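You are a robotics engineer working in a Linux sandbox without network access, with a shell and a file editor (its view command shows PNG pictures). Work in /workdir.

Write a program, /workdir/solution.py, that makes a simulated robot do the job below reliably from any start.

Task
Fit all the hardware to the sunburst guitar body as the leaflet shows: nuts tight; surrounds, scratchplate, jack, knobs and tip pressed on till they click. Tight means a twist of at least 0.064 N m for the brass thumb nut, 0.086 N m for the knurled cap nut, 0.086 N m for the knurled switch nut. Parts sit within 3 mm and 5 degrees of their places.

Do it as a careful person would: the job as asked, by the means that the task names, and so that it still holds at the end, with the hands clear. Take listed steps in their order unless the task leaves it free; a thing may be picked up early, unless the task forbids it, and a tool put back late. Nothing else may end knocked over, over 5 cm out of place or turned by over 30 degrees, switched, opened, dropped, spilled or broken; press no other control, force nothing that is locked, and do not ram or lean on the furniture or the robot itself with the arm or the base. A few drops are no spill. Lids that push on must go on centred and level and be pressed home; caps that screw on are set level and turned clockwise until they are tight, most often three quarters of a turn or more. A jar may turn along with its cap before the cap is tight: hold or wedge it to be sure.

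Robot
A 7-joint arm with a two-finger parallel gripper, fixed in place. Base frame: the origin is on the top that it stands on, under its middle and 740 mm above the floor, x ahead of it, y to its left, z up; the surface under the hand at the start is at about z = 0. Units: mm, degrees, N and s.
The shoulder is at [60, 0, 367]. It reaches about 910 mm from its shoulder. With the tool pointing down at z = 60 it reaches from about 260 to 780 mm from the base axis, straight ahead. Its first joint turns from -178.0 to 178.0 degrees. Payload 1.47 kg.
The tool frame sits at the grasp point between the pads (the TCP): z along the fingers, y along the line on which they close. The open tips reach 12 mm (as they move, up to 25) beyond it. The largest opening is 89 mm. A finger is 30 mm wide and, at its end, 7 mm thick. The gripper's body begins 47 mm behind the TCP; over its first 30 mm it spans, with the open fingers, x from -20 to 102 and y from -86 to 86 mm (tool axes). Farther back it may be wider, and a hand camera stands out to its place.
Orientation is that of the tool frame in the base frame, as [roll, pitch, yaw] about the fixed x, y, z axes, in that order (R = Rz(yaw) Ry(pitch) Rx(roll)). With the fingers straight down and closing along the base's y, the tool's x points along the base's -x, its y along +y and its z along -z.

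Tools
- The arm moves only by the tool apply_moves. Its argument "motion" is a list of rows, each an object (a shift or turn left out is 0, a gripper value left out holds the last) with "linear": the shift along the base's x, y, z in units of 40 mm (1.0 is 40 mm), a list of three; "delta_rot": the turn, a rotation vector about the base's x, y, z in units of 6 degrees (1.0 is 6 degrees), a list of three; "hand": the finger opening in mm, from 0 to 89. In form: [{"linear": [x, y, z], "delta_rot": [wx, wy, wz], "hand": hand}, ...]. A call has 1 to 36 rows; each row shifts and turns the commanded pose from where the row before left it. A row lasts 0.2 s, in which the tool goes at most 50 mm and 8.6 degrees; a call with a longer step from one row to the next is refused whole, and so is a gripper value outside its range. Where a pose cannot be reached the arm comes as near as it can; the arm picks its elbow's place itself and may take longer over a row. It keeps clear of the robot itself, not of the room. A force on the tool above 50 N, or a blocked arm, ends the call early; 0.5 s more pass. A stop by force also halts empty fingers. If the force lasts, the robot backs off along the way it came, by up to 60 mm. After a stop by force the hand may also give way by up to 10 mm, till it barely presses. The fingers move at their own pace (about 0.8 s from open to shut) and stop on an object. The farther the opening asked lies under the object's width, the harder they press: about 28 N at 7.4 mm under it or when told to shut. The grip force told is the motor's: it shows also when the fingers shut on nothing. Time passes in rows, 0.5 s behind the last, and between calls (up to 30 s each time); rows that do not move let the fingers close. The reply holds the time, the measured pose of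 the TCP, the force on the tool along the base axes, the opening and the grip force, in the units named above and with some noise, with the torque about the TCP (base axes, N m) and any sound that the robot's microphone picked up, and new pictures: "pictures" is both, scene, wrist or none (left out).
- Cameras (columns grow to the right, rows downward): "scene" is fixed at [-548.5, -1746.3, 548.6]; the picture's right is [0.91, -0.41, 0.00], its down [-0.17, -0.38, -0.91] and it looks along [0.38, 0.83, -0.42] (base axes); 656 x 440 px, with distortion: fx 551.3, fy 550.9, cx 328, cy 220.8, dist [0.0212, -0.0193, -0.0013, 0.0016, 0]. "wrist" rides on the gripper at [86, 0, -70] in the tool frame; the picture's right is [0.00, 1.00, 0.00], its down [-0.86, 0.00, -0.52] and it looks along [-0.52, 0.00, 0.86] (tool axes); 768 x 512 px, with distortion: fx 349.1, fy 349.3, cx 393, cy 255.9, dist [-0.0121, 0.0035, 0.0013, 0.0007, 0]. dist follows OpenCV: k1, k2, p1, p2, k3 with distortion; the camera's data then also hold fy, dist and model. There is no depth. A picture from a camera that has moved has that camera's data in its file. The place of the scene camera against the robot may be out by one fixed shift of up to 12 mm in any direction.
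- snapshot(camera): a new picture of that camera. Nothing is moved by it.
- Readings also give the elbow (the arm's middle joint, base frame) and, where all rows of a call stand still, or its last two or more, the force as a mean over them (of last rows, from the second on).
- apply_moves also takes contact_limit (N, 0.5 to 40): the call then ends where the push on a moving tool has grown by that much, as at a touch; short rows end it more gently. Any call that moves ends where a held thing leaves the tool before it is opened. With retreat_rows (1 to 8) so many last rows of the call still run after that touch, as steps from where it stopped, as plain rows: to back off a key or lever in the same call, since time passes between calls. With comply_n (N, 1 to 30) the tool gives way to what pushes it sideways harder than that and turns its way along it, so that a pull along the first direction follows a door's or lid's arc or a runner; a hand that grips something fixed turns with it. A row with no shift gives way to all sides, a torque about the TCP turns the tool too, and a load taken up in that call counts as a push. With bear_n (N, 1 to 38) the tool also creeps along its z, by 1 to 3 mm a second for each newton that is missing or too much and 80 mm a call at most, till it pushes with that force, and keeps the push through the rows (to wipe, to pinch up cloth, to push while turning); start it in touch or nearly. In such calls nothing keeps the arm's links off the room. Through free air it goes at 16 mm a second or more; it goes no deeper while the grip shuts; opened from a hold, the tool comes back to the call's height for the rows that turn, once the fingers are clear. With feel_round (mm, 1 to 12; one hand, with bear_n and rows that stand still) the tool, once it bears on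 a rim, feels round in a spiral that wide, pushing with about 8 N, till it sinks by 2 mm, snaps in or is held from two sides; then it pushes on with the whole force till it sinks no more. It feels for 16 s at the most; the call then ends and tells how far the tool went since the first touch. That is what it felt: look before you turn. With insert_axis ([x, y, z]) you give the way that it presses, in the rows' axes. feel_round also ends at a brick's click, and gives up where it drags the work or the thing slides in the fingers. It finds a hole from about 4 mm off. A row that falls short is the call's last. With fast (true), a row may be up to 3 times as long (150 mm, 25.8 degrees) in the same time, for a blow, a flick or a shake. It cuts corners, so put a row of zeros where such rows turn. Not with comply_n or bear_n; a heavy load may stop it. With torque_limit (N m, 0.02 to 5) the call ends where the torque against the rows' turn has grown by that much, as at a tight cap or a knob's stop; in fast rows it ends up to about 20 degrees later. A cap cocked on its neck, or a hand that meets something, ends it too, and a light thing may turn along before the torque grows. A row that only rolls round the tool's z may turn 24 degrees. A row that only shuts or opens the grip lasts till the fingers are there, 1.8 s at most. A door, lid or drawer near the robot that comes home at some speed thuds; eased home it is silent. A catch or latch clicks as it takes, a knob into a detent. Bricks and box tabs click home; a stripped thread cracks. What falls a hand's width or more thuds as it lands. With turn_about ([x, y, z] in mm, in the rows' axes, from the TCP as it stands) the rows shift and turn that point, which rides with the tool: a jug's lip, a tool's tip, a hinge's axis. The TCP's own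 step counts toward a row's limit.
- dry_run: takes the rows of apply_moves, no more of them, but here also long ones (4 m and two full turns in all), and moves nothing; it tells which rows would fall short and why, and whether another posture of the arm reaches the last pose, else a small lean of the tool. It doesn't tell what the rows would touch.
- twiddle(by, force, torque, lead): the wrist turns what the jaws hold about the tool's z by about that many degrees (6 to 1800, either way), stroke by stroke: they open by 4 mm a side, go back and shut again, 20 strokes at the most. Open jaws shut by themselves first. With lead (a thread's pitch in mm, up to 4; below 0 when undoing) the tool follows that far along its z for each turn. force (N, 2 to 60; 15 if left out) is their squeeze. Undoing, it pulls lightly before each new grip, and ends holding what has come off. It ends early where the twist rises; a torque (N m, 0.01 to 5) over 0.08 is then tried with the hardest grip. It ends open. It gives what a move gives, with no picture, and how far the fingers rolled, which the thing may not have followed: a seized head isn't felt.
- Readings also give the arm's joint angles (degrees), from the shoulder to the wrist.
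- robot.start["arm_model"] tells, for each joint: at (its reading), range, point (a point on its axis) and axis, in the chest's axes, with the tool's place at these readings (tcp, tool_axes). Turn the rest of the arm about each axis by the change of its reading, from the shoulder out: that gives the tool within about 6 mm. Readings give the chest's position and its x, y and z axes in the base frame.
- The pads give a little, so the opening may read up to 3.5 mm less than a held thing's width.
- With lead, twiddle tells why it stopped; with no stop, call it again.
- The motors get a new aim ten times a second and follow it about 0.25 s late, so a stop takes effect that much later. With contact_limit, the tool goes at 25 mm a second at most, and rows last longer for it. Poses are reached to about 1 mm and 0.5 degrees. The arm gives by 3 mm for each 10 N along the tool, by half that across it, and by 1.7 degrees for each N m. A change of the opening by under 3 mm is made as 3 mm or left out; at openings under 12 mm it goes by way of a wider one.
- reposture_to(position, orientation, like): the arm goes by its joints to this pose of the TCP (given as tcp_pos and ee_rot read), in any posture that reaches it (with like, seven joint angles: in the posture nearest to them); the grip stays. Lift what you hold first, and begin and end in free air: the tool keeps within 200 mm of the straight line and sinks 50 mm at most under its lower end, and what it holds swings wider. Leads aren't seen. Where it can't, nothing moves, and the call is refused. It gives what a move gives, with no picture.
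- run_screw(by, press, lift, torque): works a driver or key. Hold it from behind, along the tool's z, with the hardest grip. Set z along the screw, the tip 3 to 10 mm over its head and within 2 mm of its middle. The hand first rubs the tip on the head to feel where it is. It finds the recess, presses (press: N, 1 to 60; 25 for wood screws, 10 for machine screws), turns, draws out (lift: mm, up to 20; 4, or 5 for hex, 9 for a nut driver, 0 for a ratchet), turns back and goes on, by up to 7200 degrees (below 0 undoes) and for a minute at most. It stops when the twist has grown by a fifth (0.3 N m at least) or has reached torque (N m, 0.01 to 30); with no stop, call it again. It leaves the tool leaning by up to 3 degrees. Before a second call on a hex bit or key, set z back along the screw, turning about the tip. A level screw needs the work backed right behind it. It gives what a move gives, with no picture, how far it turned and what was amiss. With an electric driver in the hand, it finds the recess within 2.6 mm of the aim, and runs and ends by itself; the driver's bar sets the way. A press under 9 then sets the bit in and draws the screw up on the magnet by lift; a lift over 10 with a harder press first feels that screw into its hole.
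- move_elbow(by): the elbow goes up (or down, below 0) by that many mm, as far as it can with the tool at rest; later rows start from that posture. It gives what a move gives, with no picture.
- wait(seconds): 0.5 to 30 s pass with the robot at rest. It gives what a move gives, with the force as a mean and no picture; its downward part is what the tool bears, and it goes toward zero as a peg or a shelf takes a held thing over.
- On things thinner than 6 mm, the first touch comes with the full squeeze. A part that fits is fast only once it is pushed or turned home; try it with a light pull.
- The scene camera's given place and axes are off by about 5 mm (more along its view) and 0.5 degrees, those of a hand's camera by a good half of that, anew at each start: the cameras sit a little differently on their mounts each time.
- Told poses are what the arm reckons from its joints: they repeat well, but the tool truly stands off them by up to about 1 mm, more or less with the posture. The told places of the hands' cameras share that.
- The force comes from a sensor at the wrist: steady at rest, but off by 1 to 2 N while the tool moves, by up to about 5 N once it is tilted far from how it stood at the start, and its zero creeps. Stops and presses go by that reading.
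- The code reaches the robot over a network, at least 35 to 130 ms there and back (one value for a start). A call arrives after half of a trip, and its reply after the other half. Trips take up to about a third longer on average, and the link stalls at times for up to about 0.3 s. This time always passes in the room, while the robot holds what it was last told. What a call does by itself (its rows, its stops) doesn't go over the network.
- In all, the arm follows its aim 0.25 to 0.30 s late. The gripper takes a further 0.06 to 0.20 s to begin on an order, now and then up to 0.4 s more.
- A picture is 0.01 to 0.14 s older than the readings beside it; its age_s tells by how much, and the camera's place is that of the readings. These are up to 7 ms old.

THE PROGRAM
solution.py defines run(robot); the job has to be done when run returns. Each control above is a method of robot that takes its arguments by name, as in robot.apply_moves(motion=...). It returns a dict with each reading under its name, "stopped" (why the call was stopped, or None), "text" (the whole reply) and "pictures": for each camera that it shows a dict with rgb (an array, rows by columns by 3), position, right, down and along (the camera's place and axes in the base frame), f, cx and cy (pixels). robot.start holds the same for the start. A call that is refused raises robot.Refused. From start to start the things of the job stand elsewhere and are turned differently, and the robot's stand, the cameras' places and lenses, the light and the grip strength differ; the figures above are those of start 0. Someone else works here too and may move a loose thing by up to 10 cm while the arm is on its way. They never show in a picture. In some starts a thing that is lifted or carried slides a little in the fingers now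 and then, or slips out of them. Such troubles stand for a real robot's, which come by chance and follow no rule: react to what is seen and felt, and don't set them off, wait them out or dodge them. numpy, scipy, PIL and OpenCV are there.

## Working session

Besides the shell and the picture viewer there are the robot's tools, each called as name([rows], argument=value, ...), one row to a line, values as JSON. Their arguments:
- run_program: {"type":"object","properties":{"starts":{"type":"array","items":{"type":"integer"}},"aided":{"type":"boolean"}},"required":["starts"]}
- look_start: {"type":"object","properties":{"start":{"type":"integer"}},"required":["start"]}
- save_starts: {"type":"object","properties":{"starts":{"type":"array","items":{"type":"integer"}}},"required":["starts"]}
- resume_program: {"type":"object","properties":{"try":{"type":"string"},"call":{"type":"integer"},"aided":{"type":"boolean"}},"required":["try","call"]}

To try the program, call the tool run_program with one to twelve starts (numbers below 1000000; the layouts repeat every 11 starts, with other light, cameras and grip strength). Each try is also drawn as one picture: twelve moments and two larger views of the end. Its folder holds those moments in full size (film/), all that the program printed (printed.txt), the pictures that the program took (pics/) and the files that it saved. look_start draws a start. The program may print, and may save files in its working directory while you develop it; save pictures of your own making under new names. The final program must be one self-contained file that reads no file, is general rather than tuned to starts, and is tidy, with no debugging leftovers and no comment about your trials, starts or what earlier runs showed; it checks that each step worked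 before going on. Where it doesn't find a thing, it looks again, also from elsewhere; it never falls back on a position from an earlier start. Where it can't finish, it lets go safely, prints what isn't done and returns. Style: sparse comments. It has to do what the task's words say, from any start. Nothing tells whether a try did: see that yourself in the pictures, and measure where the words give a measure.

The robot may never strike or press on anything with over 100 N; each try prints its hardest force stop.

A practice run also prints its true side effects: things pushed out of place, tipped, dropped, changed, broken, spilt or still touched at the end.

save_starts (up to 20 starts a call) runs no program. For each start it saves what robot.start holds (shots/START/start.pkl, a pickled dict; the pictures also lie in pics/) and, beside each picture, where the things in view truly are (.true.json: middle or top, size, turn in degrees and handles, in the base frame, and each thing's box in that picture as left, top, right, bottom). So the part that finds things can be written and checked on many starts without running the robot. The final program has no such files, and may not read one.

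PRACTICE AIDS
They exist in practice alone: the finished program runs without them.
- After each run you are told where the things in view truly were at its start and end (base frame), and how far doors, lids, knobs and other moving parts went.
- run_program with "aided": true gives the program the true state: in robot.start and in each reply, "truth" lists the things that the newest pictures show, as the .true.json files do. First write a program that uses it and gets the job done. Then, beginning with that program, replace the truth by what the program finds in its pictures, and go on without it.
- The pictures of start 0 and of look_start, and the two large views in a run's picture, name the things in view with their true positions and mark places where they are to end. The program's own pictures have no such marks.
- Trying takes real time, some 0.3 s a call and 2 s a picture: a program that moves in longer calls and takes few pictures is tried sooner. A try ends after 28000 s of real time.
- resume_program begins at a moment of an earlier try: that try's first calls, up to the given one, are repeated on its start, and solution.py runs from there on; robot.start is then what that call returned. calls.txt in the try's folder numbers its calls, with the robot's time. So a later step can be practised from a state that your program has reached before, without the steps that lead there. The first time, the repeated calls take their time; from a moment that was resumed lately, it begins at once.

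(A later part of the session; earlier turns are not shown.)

```bash
cat /tmp/bash_jobs.1000/59c3f8ed27a3/stdout | tail -30; cat /tmp/bash_jobs.1000/59c3f8ed27a3/stderr | tail; cat /tmp/bash_jobs.1000/59c3f8ed27a3/rc; ps aux | grep python | head; cat /tmp/t4.py
```

```text
agent    16902  0.0  0.0   4320  2656 ?        S    13:17   0:00 grep python
exec(open('/workdir/dev/lib.py').read())
b=fake_bench(0,Job); base=list(b.loose)
for K in KINDS.values():
  for k in K.toppled:
    for yaw in (20,110):
      b.loose=list(base); p=Part(k,b.frame@flat(-150,-260,0,yaw) if 0 else Pose(b.frame([330,-260,0])+[0,0,0],turn(Z,yaw))); 
      p.pose.p[:]=b.clear_spots(p)[0]; b.loose.append(p); t=time.time(); r=b.plan_shift(p)
      if not r: print(K.name,k.righting,'NONE'); continue
      g,w=r; w2=b.way_to_spot(p,g.tool.inv(),g.lean); laid=w2.goal@g.tool.inv()
      print(K.name,k.righting,f'lean {facing(w.goal.R)[1]:.0f}>{g.lean:.0f} bite {g.bite:.1f} up {laid.R@k.shape.pose.R@Z} foot {Part(k,laid).foot:.1f} tcp {w2.goal.p[2]:.0f} q {w2.joints.round()} {time.time()-t:.0f}s')
b.loose=base; p=[p for p in base if p.kind.name=='washer'][0]
for pose in (p.pose,flat(*b.clear_spots(p)[0]),b.frame@flat(295+25,-48,10)):
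    p.pose=pose; r=next(b.picks(p,True),None); print(r and (r[0].tool.p,r[0].bite,facing(r[1].goal.R),bool(b.way_to_seat(SEATS[13],r[0].tool))))cat: /tmp/bash_jobs.1000/59c3f8ed27a3/rc: No such file or directory
```

```bash
cd /workdir; wc -l src/*.py
```

```text
   266 src/a_geom.py
   149 src/b_vision.py
   149 src/c_models.py
    70 src/d_find.py
   220 src/d_search.py
   186 src/e_arm.py
   276 src/f_bench.py
   160 src/g_scout.py
   217 src/h_grips.py
   128 src/i_hand.py
   291 src/j_job.py
  2112 total
```

```bash
kill -- -$(cat /tmp/bash_jobs.1000/59c3f8ed27a3/pid); cd /workdir; cat src/a_geom.py src/b_vision.py
```

```text
"""Fits the hardware to the sunburst guitar body, in the leaflet's order."""
import contextlib
import functools
import heapq
import itertools
import math
import re

import cv2
import numpy as np
from scipy import ndimage
from scipy.optimize import least_squares
from scipy.spatial import cKDTree
from scipy.spatial.transform import Rotation

X, Y, Z = np.eye(3)


class GiveUp(Exception):
    """The job can't be finished."""


class Setback(Exception):
    """One attempt at a step has failed."""


class OutOfReach(Setback):
    """The robot is in its own way at a part's place."""


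# ---------------------------------------------------------------- geometry

def vec(*values):
    return np.array(values, float)


def unit(v):
    return v / np.maximum(np.linalg.norm(v, axis=-1, keepdims=True), 1e-9)


def norm(v):
    return float(np.linalg.norm(v))


def turn(axis, degrees):
    return cv2.Rodrigues(unit(np.asarray(axis, float)) * math.radians(degrees))[0]


def rotvec(R):
    return Rotation.from_matrix(R).as_rotvec(degrees=True)


def from_rotvec(degrees):
    return cv2.Rodrigues(np.radians(np.asarray(degrees, float)))[0]


def wrap(degrees, period=360):
    return (degrees + period / 2) % period - period / 2


def heading(v):
    return math.degrees(math.atan2(v[1], v[0]))


def angle(a, b):
    return math.degrees(math.atan2(norm(np.cross(a, b)), np.dot(a, b)))


def swing(a, b):
    """The least rotation that takes direction a to direction b."""
    axis = np.cross(a, b)
    if norm(axis) < 1e-9:
        axis = np.cross(a, X if abs(a[0]) < 0.9 else Y)
    return turn(axis, angle(a, b))


class Pose:
    def __init__(self, p=(0, 0, 0), R=np.eye(3)):
        self.p, self.R = np.array(p, float), np.array(R, float)

    def __matmul__(self, other):
        return Pose(self(other.p), self.R @ other.R)

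    def __call__(self, points):
        return np.asarray(points, float) @ self.R.T + self.p

    def inv(self):
        return Pose(-self.p @ self.R, self.R.T)

    def local(self, points):
        return (np.asarray(points, float) - self.p) @ self.R

    def shifted(self, d):
        return Pose(self.p + d, self.R)

    def nudged(self, step):
        return Pose(self.p + step[:3], from_rotvec(step[3:]) @ self.R)

    @property
    def axis(self):
        return self.R[:, 2]

    @property
    def yaw(self):
        return heading(self.R[:, 0])

    @property
    def tilt(self):
        return angle(self.axis, Z)


def flat(x, y, z, yaw=0.):
    return Pose((x, y, z), turn(Z, yaw))


# ---------------------------------------------------------------- solid models

def circle(r, x=0., y=0.):
    a = np.linspace(0, 2 * math.pi, 48, endpoint=False)
    return np.c_[x + r * np.cos(a), y + r * np.sin(a)]


def box(dx, dy, x=0., y=0., r=0.):
    corners = np.array([[1, 1], [-1, 1], [-1, -1], [1, -1]]) * [dx / 2 - r, dy / 2 - r] + [x, y]
    if not r:
        return corners
    a = np.radians(np.arange(4)[:, None] * 90 + np.linspace(0, 90, 7))
    return (corners[:, None] + r * np.stack([np.cos(a), np.sin(a)], -1)).reshape(-1, 2)


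def resample(outline, spacing):
    """Evenly spread points and tangents along a closed outline."""
    side = np.roll(outline, -1, 0) - outline
    length = np.linalg.norm(side, axis=1)
    ends = np.cumsum(length)
    count = max(8, round(ends[-1] / spacing))
    s = (np.arange(count) + 0.5) * ends[-1] / count
    i = np.searchsorted(ends, s)
    return outline[i] + side[i] * (1 - (ends[i] - s) / length[i])[:, None], unit(side[i])


def within(points, outline):
    contour = outline.astype(np.float32)
    return np.array([cv2.pointPolygonTest(contour, (p[0], p[1]), False) > 0 for p in points], bool)


def inside(outline, spacing):
    """A grid of points within an outline."""
    low, high = outline.min(0), outline.max(0)
    grid = np.stack(np.meshgrid(*[np.arange(a + spacing / 2, b, spacing) for a, b in zip(low, high)]), -1).reshape(-1, 2)
    return grid[within(grid, outline)]


def level(points, z):
    return np.c_[points, np.full(len(points), float(z))]


def prism(z0, z1, outline, spacing):
    """Points on the top and the walls of a prism."""
    rim = resample(outline, spacing)[0]
    walls = [level(rim, z) for z in np.linspace(z0, z1, 2 + int((z1 - z0) / spacing / 2))]
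    return np.vstack(walls + [level(inside(outline, spacing), z1)])


class Shape:
    """Stacked prisms (z0, z1, outline) less hollows, with lines drawn on it (z, outline) and a cone (z0, z1, r0, r1)."""
    CELL = 0.5
    MARCH = vec(1.2, 2, 3, 4, 5.5, 7, 9, 12, 15, 19, 24, 30)

    def __init__(self, solids, hollows=(), lines=(), cone=None, spacing=2.):
        self.spacing, solids = spacing, list(solids)
        rims = [(z, outline) for z0, z1, outline in solids + list(hollows) for z in (z0, z1)] + list(lines)
        self.walls = []
        for z0, z1, outline in solids + list(hollows):
            side = unit(np.roll(outline, -1, 0) - outline)
            count = round((z1 - z0) / spacing)
            self.walls.append(([level(outline, z0 + (k + 0.5) * (z1 - z0) / count) for k in range(count)],
                               level(side[:, ::-1] * [1, -1], 0), (side * np.roll(side, 1, 0)).sum(1) < 0.7, level(0 * side, 1)))
        if cone:
            z0, z1, r0, r1 = cone
            rims.append((z1, circle(r1)))
            steps = np.linspace((z0, r0), (z1, r1), 1 + round(2 * (z1 - z0)))
            solids += [(a[0], b[0], circle((a[1] + b[1]) / 2)) for a, b in zip(steps, steps[1:])]
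            self.walls.append(([level(circle(r), z) for z, r in steps[1::2]], level(circle(z1 - z0), r0 - r1),
                               np.zeros(48, bool), unit(level(circle(r1 - r0), z1 - z0))))
        traced = [(z, *resample(outline, spacing)) for z, outline in rims]
        self.points = np.vstack([level(points, z) for z, points, _ in traced])
        self.tangents = np.vstack([level(tangents, 0) for _, _, tangents in traced])
        self.low, self.high = self.points.min(0), self.points.max(0)
        self.centre = (self.low + self.high) / 2
        self.radius = float(np.linalg.norm(self.points - self.centre, axis=1).max())
        self.origin = self.low - 2 * self.CELL
        size = np.ceil((self.high - self.origin) / self.CELL).astype(int) + 3
        self.cells = np.zeros(size[::-1], bool)
        heights = self.origin[2] + np.arange(size[2]) * self.CELL
        for value, group in ((True, solids), (False, hollows)):
            for z0, z1, outline in group:
                mask = np.zeros(size[[1, 0]], np.uint8)
                cv2.fillPoly(mask, [np.round((outline - self.origin[:2]) / self.CELL * 16).astype(np.int32)], 1, shift=4)
                layers = (heights > z0 - 0.26) & (heights < z1 + 0.26)
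                self.cells[layers] = np.where(mask > 0, value, self.cells[layers])
        self.core = ndimage.binary_erosion(self.cells, np.ones((3, 3, 3)))
        self.skin = np.vstack([prism(z0, z1, outline, 2.) for z0, z1, outline in solids if z1 - z0 > 1] + [self.points])
        self.bulk, self.flesh = self.some(self.core), self.some(self.cells & ~self.core)

    def some(self, cells):
        chosen = np.random.default_rng(0).permutation(np.flatnonzero(cells))[:300]
        return np.transpose(np.unravel_index(chosen, cells.shape))[:, ::-1] * self.CELL + self.origin

    def index(self, points):
        i = np.clip(np.round((points - self.origin) / self.CELL).astype(int), 0, np.array(self.core.shape[::-1]) - 1)
        return i[..., 2], i[..., 1], i[..., 0]

    def holds(self, points):
        return self.core[self.index(points)]

    def covers(self, points):
        return self.cells[self.index(points)]

    def edges(self, eye):
        """Points and tangents of the edges seen from eye, all in the shape's own frame."""
        points, tangents = [self.points], [self.tangents]
        for rings, normals, sharp, slopes in self.walls:
            for ring in rings:
                front = ((eye - ring) * normals).sum(1) > 0
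                turning = sharp | (front != np.roll(front, 1))
                points.append(ring[turning])
                tangents.append(slopes[turning])
        points, tangents = np.vstack(points), np.vstack(tangents)
        way = unit(eye - points)
        seen = ~self.holds(points[:, None] + way[:, None] * self.MARCH[:, None]).any(1)
        seen &= np.abs((way * tangents).sum(1)) < 0.97
        return points[seen], tangents[seen]


class Rolled:
    """A shape turned over onto another face, with the origin amid that face."""
    MARCH = Shape.MARCH

    def __init__(self, shape, R):
        self.shape, self.spacing, self.radius = shape, shape.spacing, shape.radius
        self.pose = Pose(-R @ shape.centre * [1, 1, 0] - Z * (shape.points @ R[2]).min(), R)
        self.points, self.skin, self.bulk, self.flesh = map(self.pose, (shape.points, shape.skin, shape.bulk, shape.flesh))
        self.low, self.high, self.centre = self.points.min(0), self.points.max(0), self.pose(shape.centre)

    def holds(self, points):
        return self.shape.holds(self.pose.local(points))

    def covers(self, points):
        return self.shape.covers(self.pose.local(points))

    def edges(self, eye):
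        points, tangents = self.shape.edges(self.pose.local(eye))
        return self.pose(points), tangents @ self.pose.R.T


class Group:
    """Shapes with their poses, to be fitted as one; what lies below their common floor is hidden."""

    def __init__(self, members):
        self.members = members

    def edges(self, eye):
        found = [(pose, *shape.edges(pose.local(eye))) for shape, pose in self.members]
        points, ways = np.vstack([pose(points) for pose, points, _ in found]), np.vstack([ways @ pose.R.T for pose, _, ways in found])
        return points[points[:, 2] > -0.1], ways[points[:, 2] > -0.1]


# ---------------------------------------------------------------- pictures

SHOULDER = vec(60, 0, 367)
MAST = vec(-102, 168)
STAND_BLOCKS = [prism(70, 102, box(275, 345, 2.5, 42.5), 5), prism(0, 70, circle(120), 8),
                prism(102, 460, circle(72, 60, 0), 15), prism(102, 600, circle(32, *MAST), 15)]


def reach(width):
    """How far the fingertips stand beyond the TCP at this opening."""
    return math.sqrt(55 ** 2 - (width / 2 - 8.9) ** 2) - 30


def finger_blocks(width):
    """Corner points of the pad, knuckle and link of either finger, in the tool frame."""
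    tip, y = reach(width), width / 2
    pad = list(itertools.product((-15.5, 15.5), (y - 0.3, y + 7.3), (tip + 0.3, tip - 50)))
    knuckle = list(itertools.product((-15.5, 15.5), (y, y + 13), (tip - 18, tip - 60)))
    link = list(itertools.product((-19, 19), (y + 3, y + 21), (tip - 42, tip - 60)))
    link += list(itertools.product((-19, 19), (15, y + 48), (-62, -70)))
    return [vec(*block) * [1, side, 1] for block in (pad, knuckle, link) for side in (1, -1)]


class View:
    """One picture of the wrist camera. The mount is its correction: three shifts and three turns."""
    NOMINAL = Pose((86, 0, -70), vec((0, -0.8557, -0.5175), (1, 0, 0), (0, -0.5175, 0.8557)))

    def __init__(self, picture, width, mount):
        self.rgb, self.width = picture['rgb'], width
        self.size = vec(*self.rgb.shape[1::-1])
        self.focal = vec(picture['f'], picture.get('fy', picture['f']))
        self.middle = vec(picture['cx'], picture['cy'])
        self.lens = np.array(picture.get('dist', np.zeros(5)), float)
        u, _, v = np.linalg.svd(vec(picture['right'], picture['down'], picture['along']).T)
        self.told = Pose(picture['position'], u @ v)
        self.tool = self.told @ self.NOMINAL.inv()
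        self.image = cv2.GaussianBlur(np.sqrt(self.rgb.astype(np.float32) + 8) * 2048, (0, 0), 0.8).astype(np.uint16)
        self.grey = float(np.median(self.rgb[::4, ::4, 1])) + 5
        self.calibrate(mount)

    def calibrate(self, mount, mask=True):
        self.pose = self.told @ Pose(mount[:3], from_rotvec(mount[3:]))
        if mask:
            hidden = np.zeros(self.rgb.shape[:2], np.uint8)
            for block in [self.tool(block) for block in finger_blocks(self.width)] + STAND_BLOCKS:
                block = block[self.pose.local(block)[:, 2] > 20]
                if len(block) > 2:
                    cv2.fillConvexPoly(hidden, cv2.convexHull(self.project(block).astype(np.int32)), 1)
            hidden[-14:] = hidden[:2] = hidden[:, :2] = hidden[:, -2:] = 1
            self.margin = np.clip(np.ceil(cv2.distanceTransform(1 - hidden, cv2.DIST_L2, 3) - 0.1), 0, 255).astype(np.uint8)

    def project(self, points):
        q = self.pose.local(points)
        depth = np.maximum(q[..., 2], 1.)
        x, y = q[..., 0] / depth, q[..., 1] / depth
        k1, k2, p1, p2, k3 = self.lens
        r2 = np.minimum(x * x + y * y, 4)
        gain = 1 + r2 * (k1 + r2 * (k2 + r2 * k3))
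        return np.stack([x * gain + 2 * p1 * x * y + p2 * (r2 + 2 * x * x),
                         y * gain + p1 * (r2 + 2 * y * y) + 2 * p2 * x * y], -1) * self.focal + self.middle

    def clearance(self, pixels):
        """Distance in pixels from the fingers and from the picture's border."""
        i = np.clip(pixels + 0.5, 0, self.size - 1).astype(int)
        return self.margin[i[..., 1], i[..., 0]]

    def scale(self, point):
        """Pixels per millimetre at that point."""
        return self.focal[0] / max(self.pose.local(point)[2], 1.)

    def sample(self, pixels, image=None):
        if image is None:
            return self.sample(pixels, self.image) * np.float32(1 / 128)
        return cv2.remap(image, pixels.astype(np.float32), None, cv2.INTER_LINEAR, borderMode=cv2.BORDER_REPLICATE)

    def outline(self, shape, pose, others=()):
        """The shape's visible edge points in space and in the picture, with their normals there."""
        points, tangents = shape.edges(pose.local(self.pose.p))
        points, tangents = pose(points), tangents @ pose.R.T
        pixels = self.project(points)
        seen = self.clearance(pixels) > 2
        way = unit(self.pose.p - points)
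        for other, at in others:
            offset = at(other.centre) - points
            along = (offset * way).sum(1)
            near = seen & (np.linalg.norm(offset - along[:, None] * way, axis=1) < other.radius)
            if near.any():
                steps = np.maximum(along[near, None] + np.linspace(-1, 1, 40) * other.radius, 1.)
                seen[near] = ~other.holds(at.local(points[near, None] + way[near, None] * steps[..., None])).any(1)
        points, tangents, pixels = points[seen], tangents[seen], pixels[seen]
        run = (self.project(points + 0.1 * tangents) - pixels) * 10
        weights = np.minimum(np.linalg.norm(run, axis=1) / self.scale(pose.p), 1)
        return points, pixels, unit(run)[:, ::-1] * [1, -1], weights

    def match(self, pixels, normals, span):
        """For each point, the offset along its normal to the likeliest edge, and that edge's worth (0 to 1)."""
        steps = np.arange(-math.ceil(span) - 2, math.ceil(span) + 2.1, 0.5)
        line = pixels[:, None] + normals[:, None] * steps[:, None]
        side = normals[:, None, ::-1] * [1, -1]
        left, mid, right = self.sample(line - side), self.sample(line), self.sample(line + side)
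        profile = (left + mid + right) / 3
        across = np.linalg.norm(profile[:, 3:] - profile[:, :-3], axis=2) / 1.5
        along = np.linalg.norm(right - left, axis=2) / 2
        along = (along[:, 1:-2] + along[:, 2:-1]) / 2
        steps = steps[1:-2] + 0.25
        before, here, after = across[:, :-2], across[:, 1:-1], across[:, 2:]
        worth = here ** 2 / (here ** 2 + 3 * along[:, 1:-1] ** 2 + 4 ** 2)
        worth *= (here >= before) & (here > after) & (self.clearance(line[:, 2:-3]) > 1)
        offsets = steps[1:-1] + 0.25 * (after - before) / np.maximum(2 * here - before - after, 1e-3)
        offsets = np.where(worth > 0, offsets, 0)
        best = np.argmax(worth * (1 + here / 40) ** 0.5 * np.exp(-0.5 * (offsets / (0.6 * span)) ** 2), 1)
        rows = np.arange(len(best))
        return offsets[rows, best], worth[rows, best]


PLANAR = np.eye(6)[[0, 1, 5]]


def fit(shape, pose, views, spans=(6, 4, 3, 2, 2), free=np.eye(6), others=(), stiffness=(0.05,) * 6):
    """Moves a shape till its edges lie on those in the pictures; returns the pose and the share of edges found."""
    start, score = pose, 0.
    for span in spans:
        rows, errors, weights, total = [], [], [], 1e-6
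        for view in views:
            points, pixels, normals, weight = view.outline(shape, pose, others)
            if len(points) < 4:
                continue
            offsets, worth = view.match(pixels, normals, span)
            q = view.pose.local(points)
            slope = np.c_[normals, -(normals * q[:, :2]).sum(1) / q[:, 2]] * view.focal[0] / q[:, 2:]
            slope = slope @ view.pose.R.T
            rows.append(np.c_[slope, np.radians(np.cross(points - pose.p, slope))])
            errors.append(offsets)
            weights.append(weight * worth)
            total += weight.sum()
        if not rows:
            return pose, 0.
        rows, errors, weights = np.vstack(rows) @ free.T, np.concatenate(errors), np.concatenate(weights)
        gone = free @ np.r_[pose.p - start.p, rotvec(pose.R @ start.R.T)]
        spring = np.abs(free) @ np.asarray(stiffness, float)
        step = np.zeros(len(free))
        for _ in range(4):
            w = weights / (1 + ((errors - rows @ step) / (0.3 * span)) ** 2)
            step = np.linalg.solve(rows.T @ (rows * w[:, None]) + np.diag(spring + 0.3), rows.T @ (w * errors) - spring * gone)
        score = float((weights * np.exp(-0.5 * ((errors - rows @ step) / 0.8) ** 2)).sum() / total)
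        pose = pose.nudged(step @ free)
    return pose, score
```

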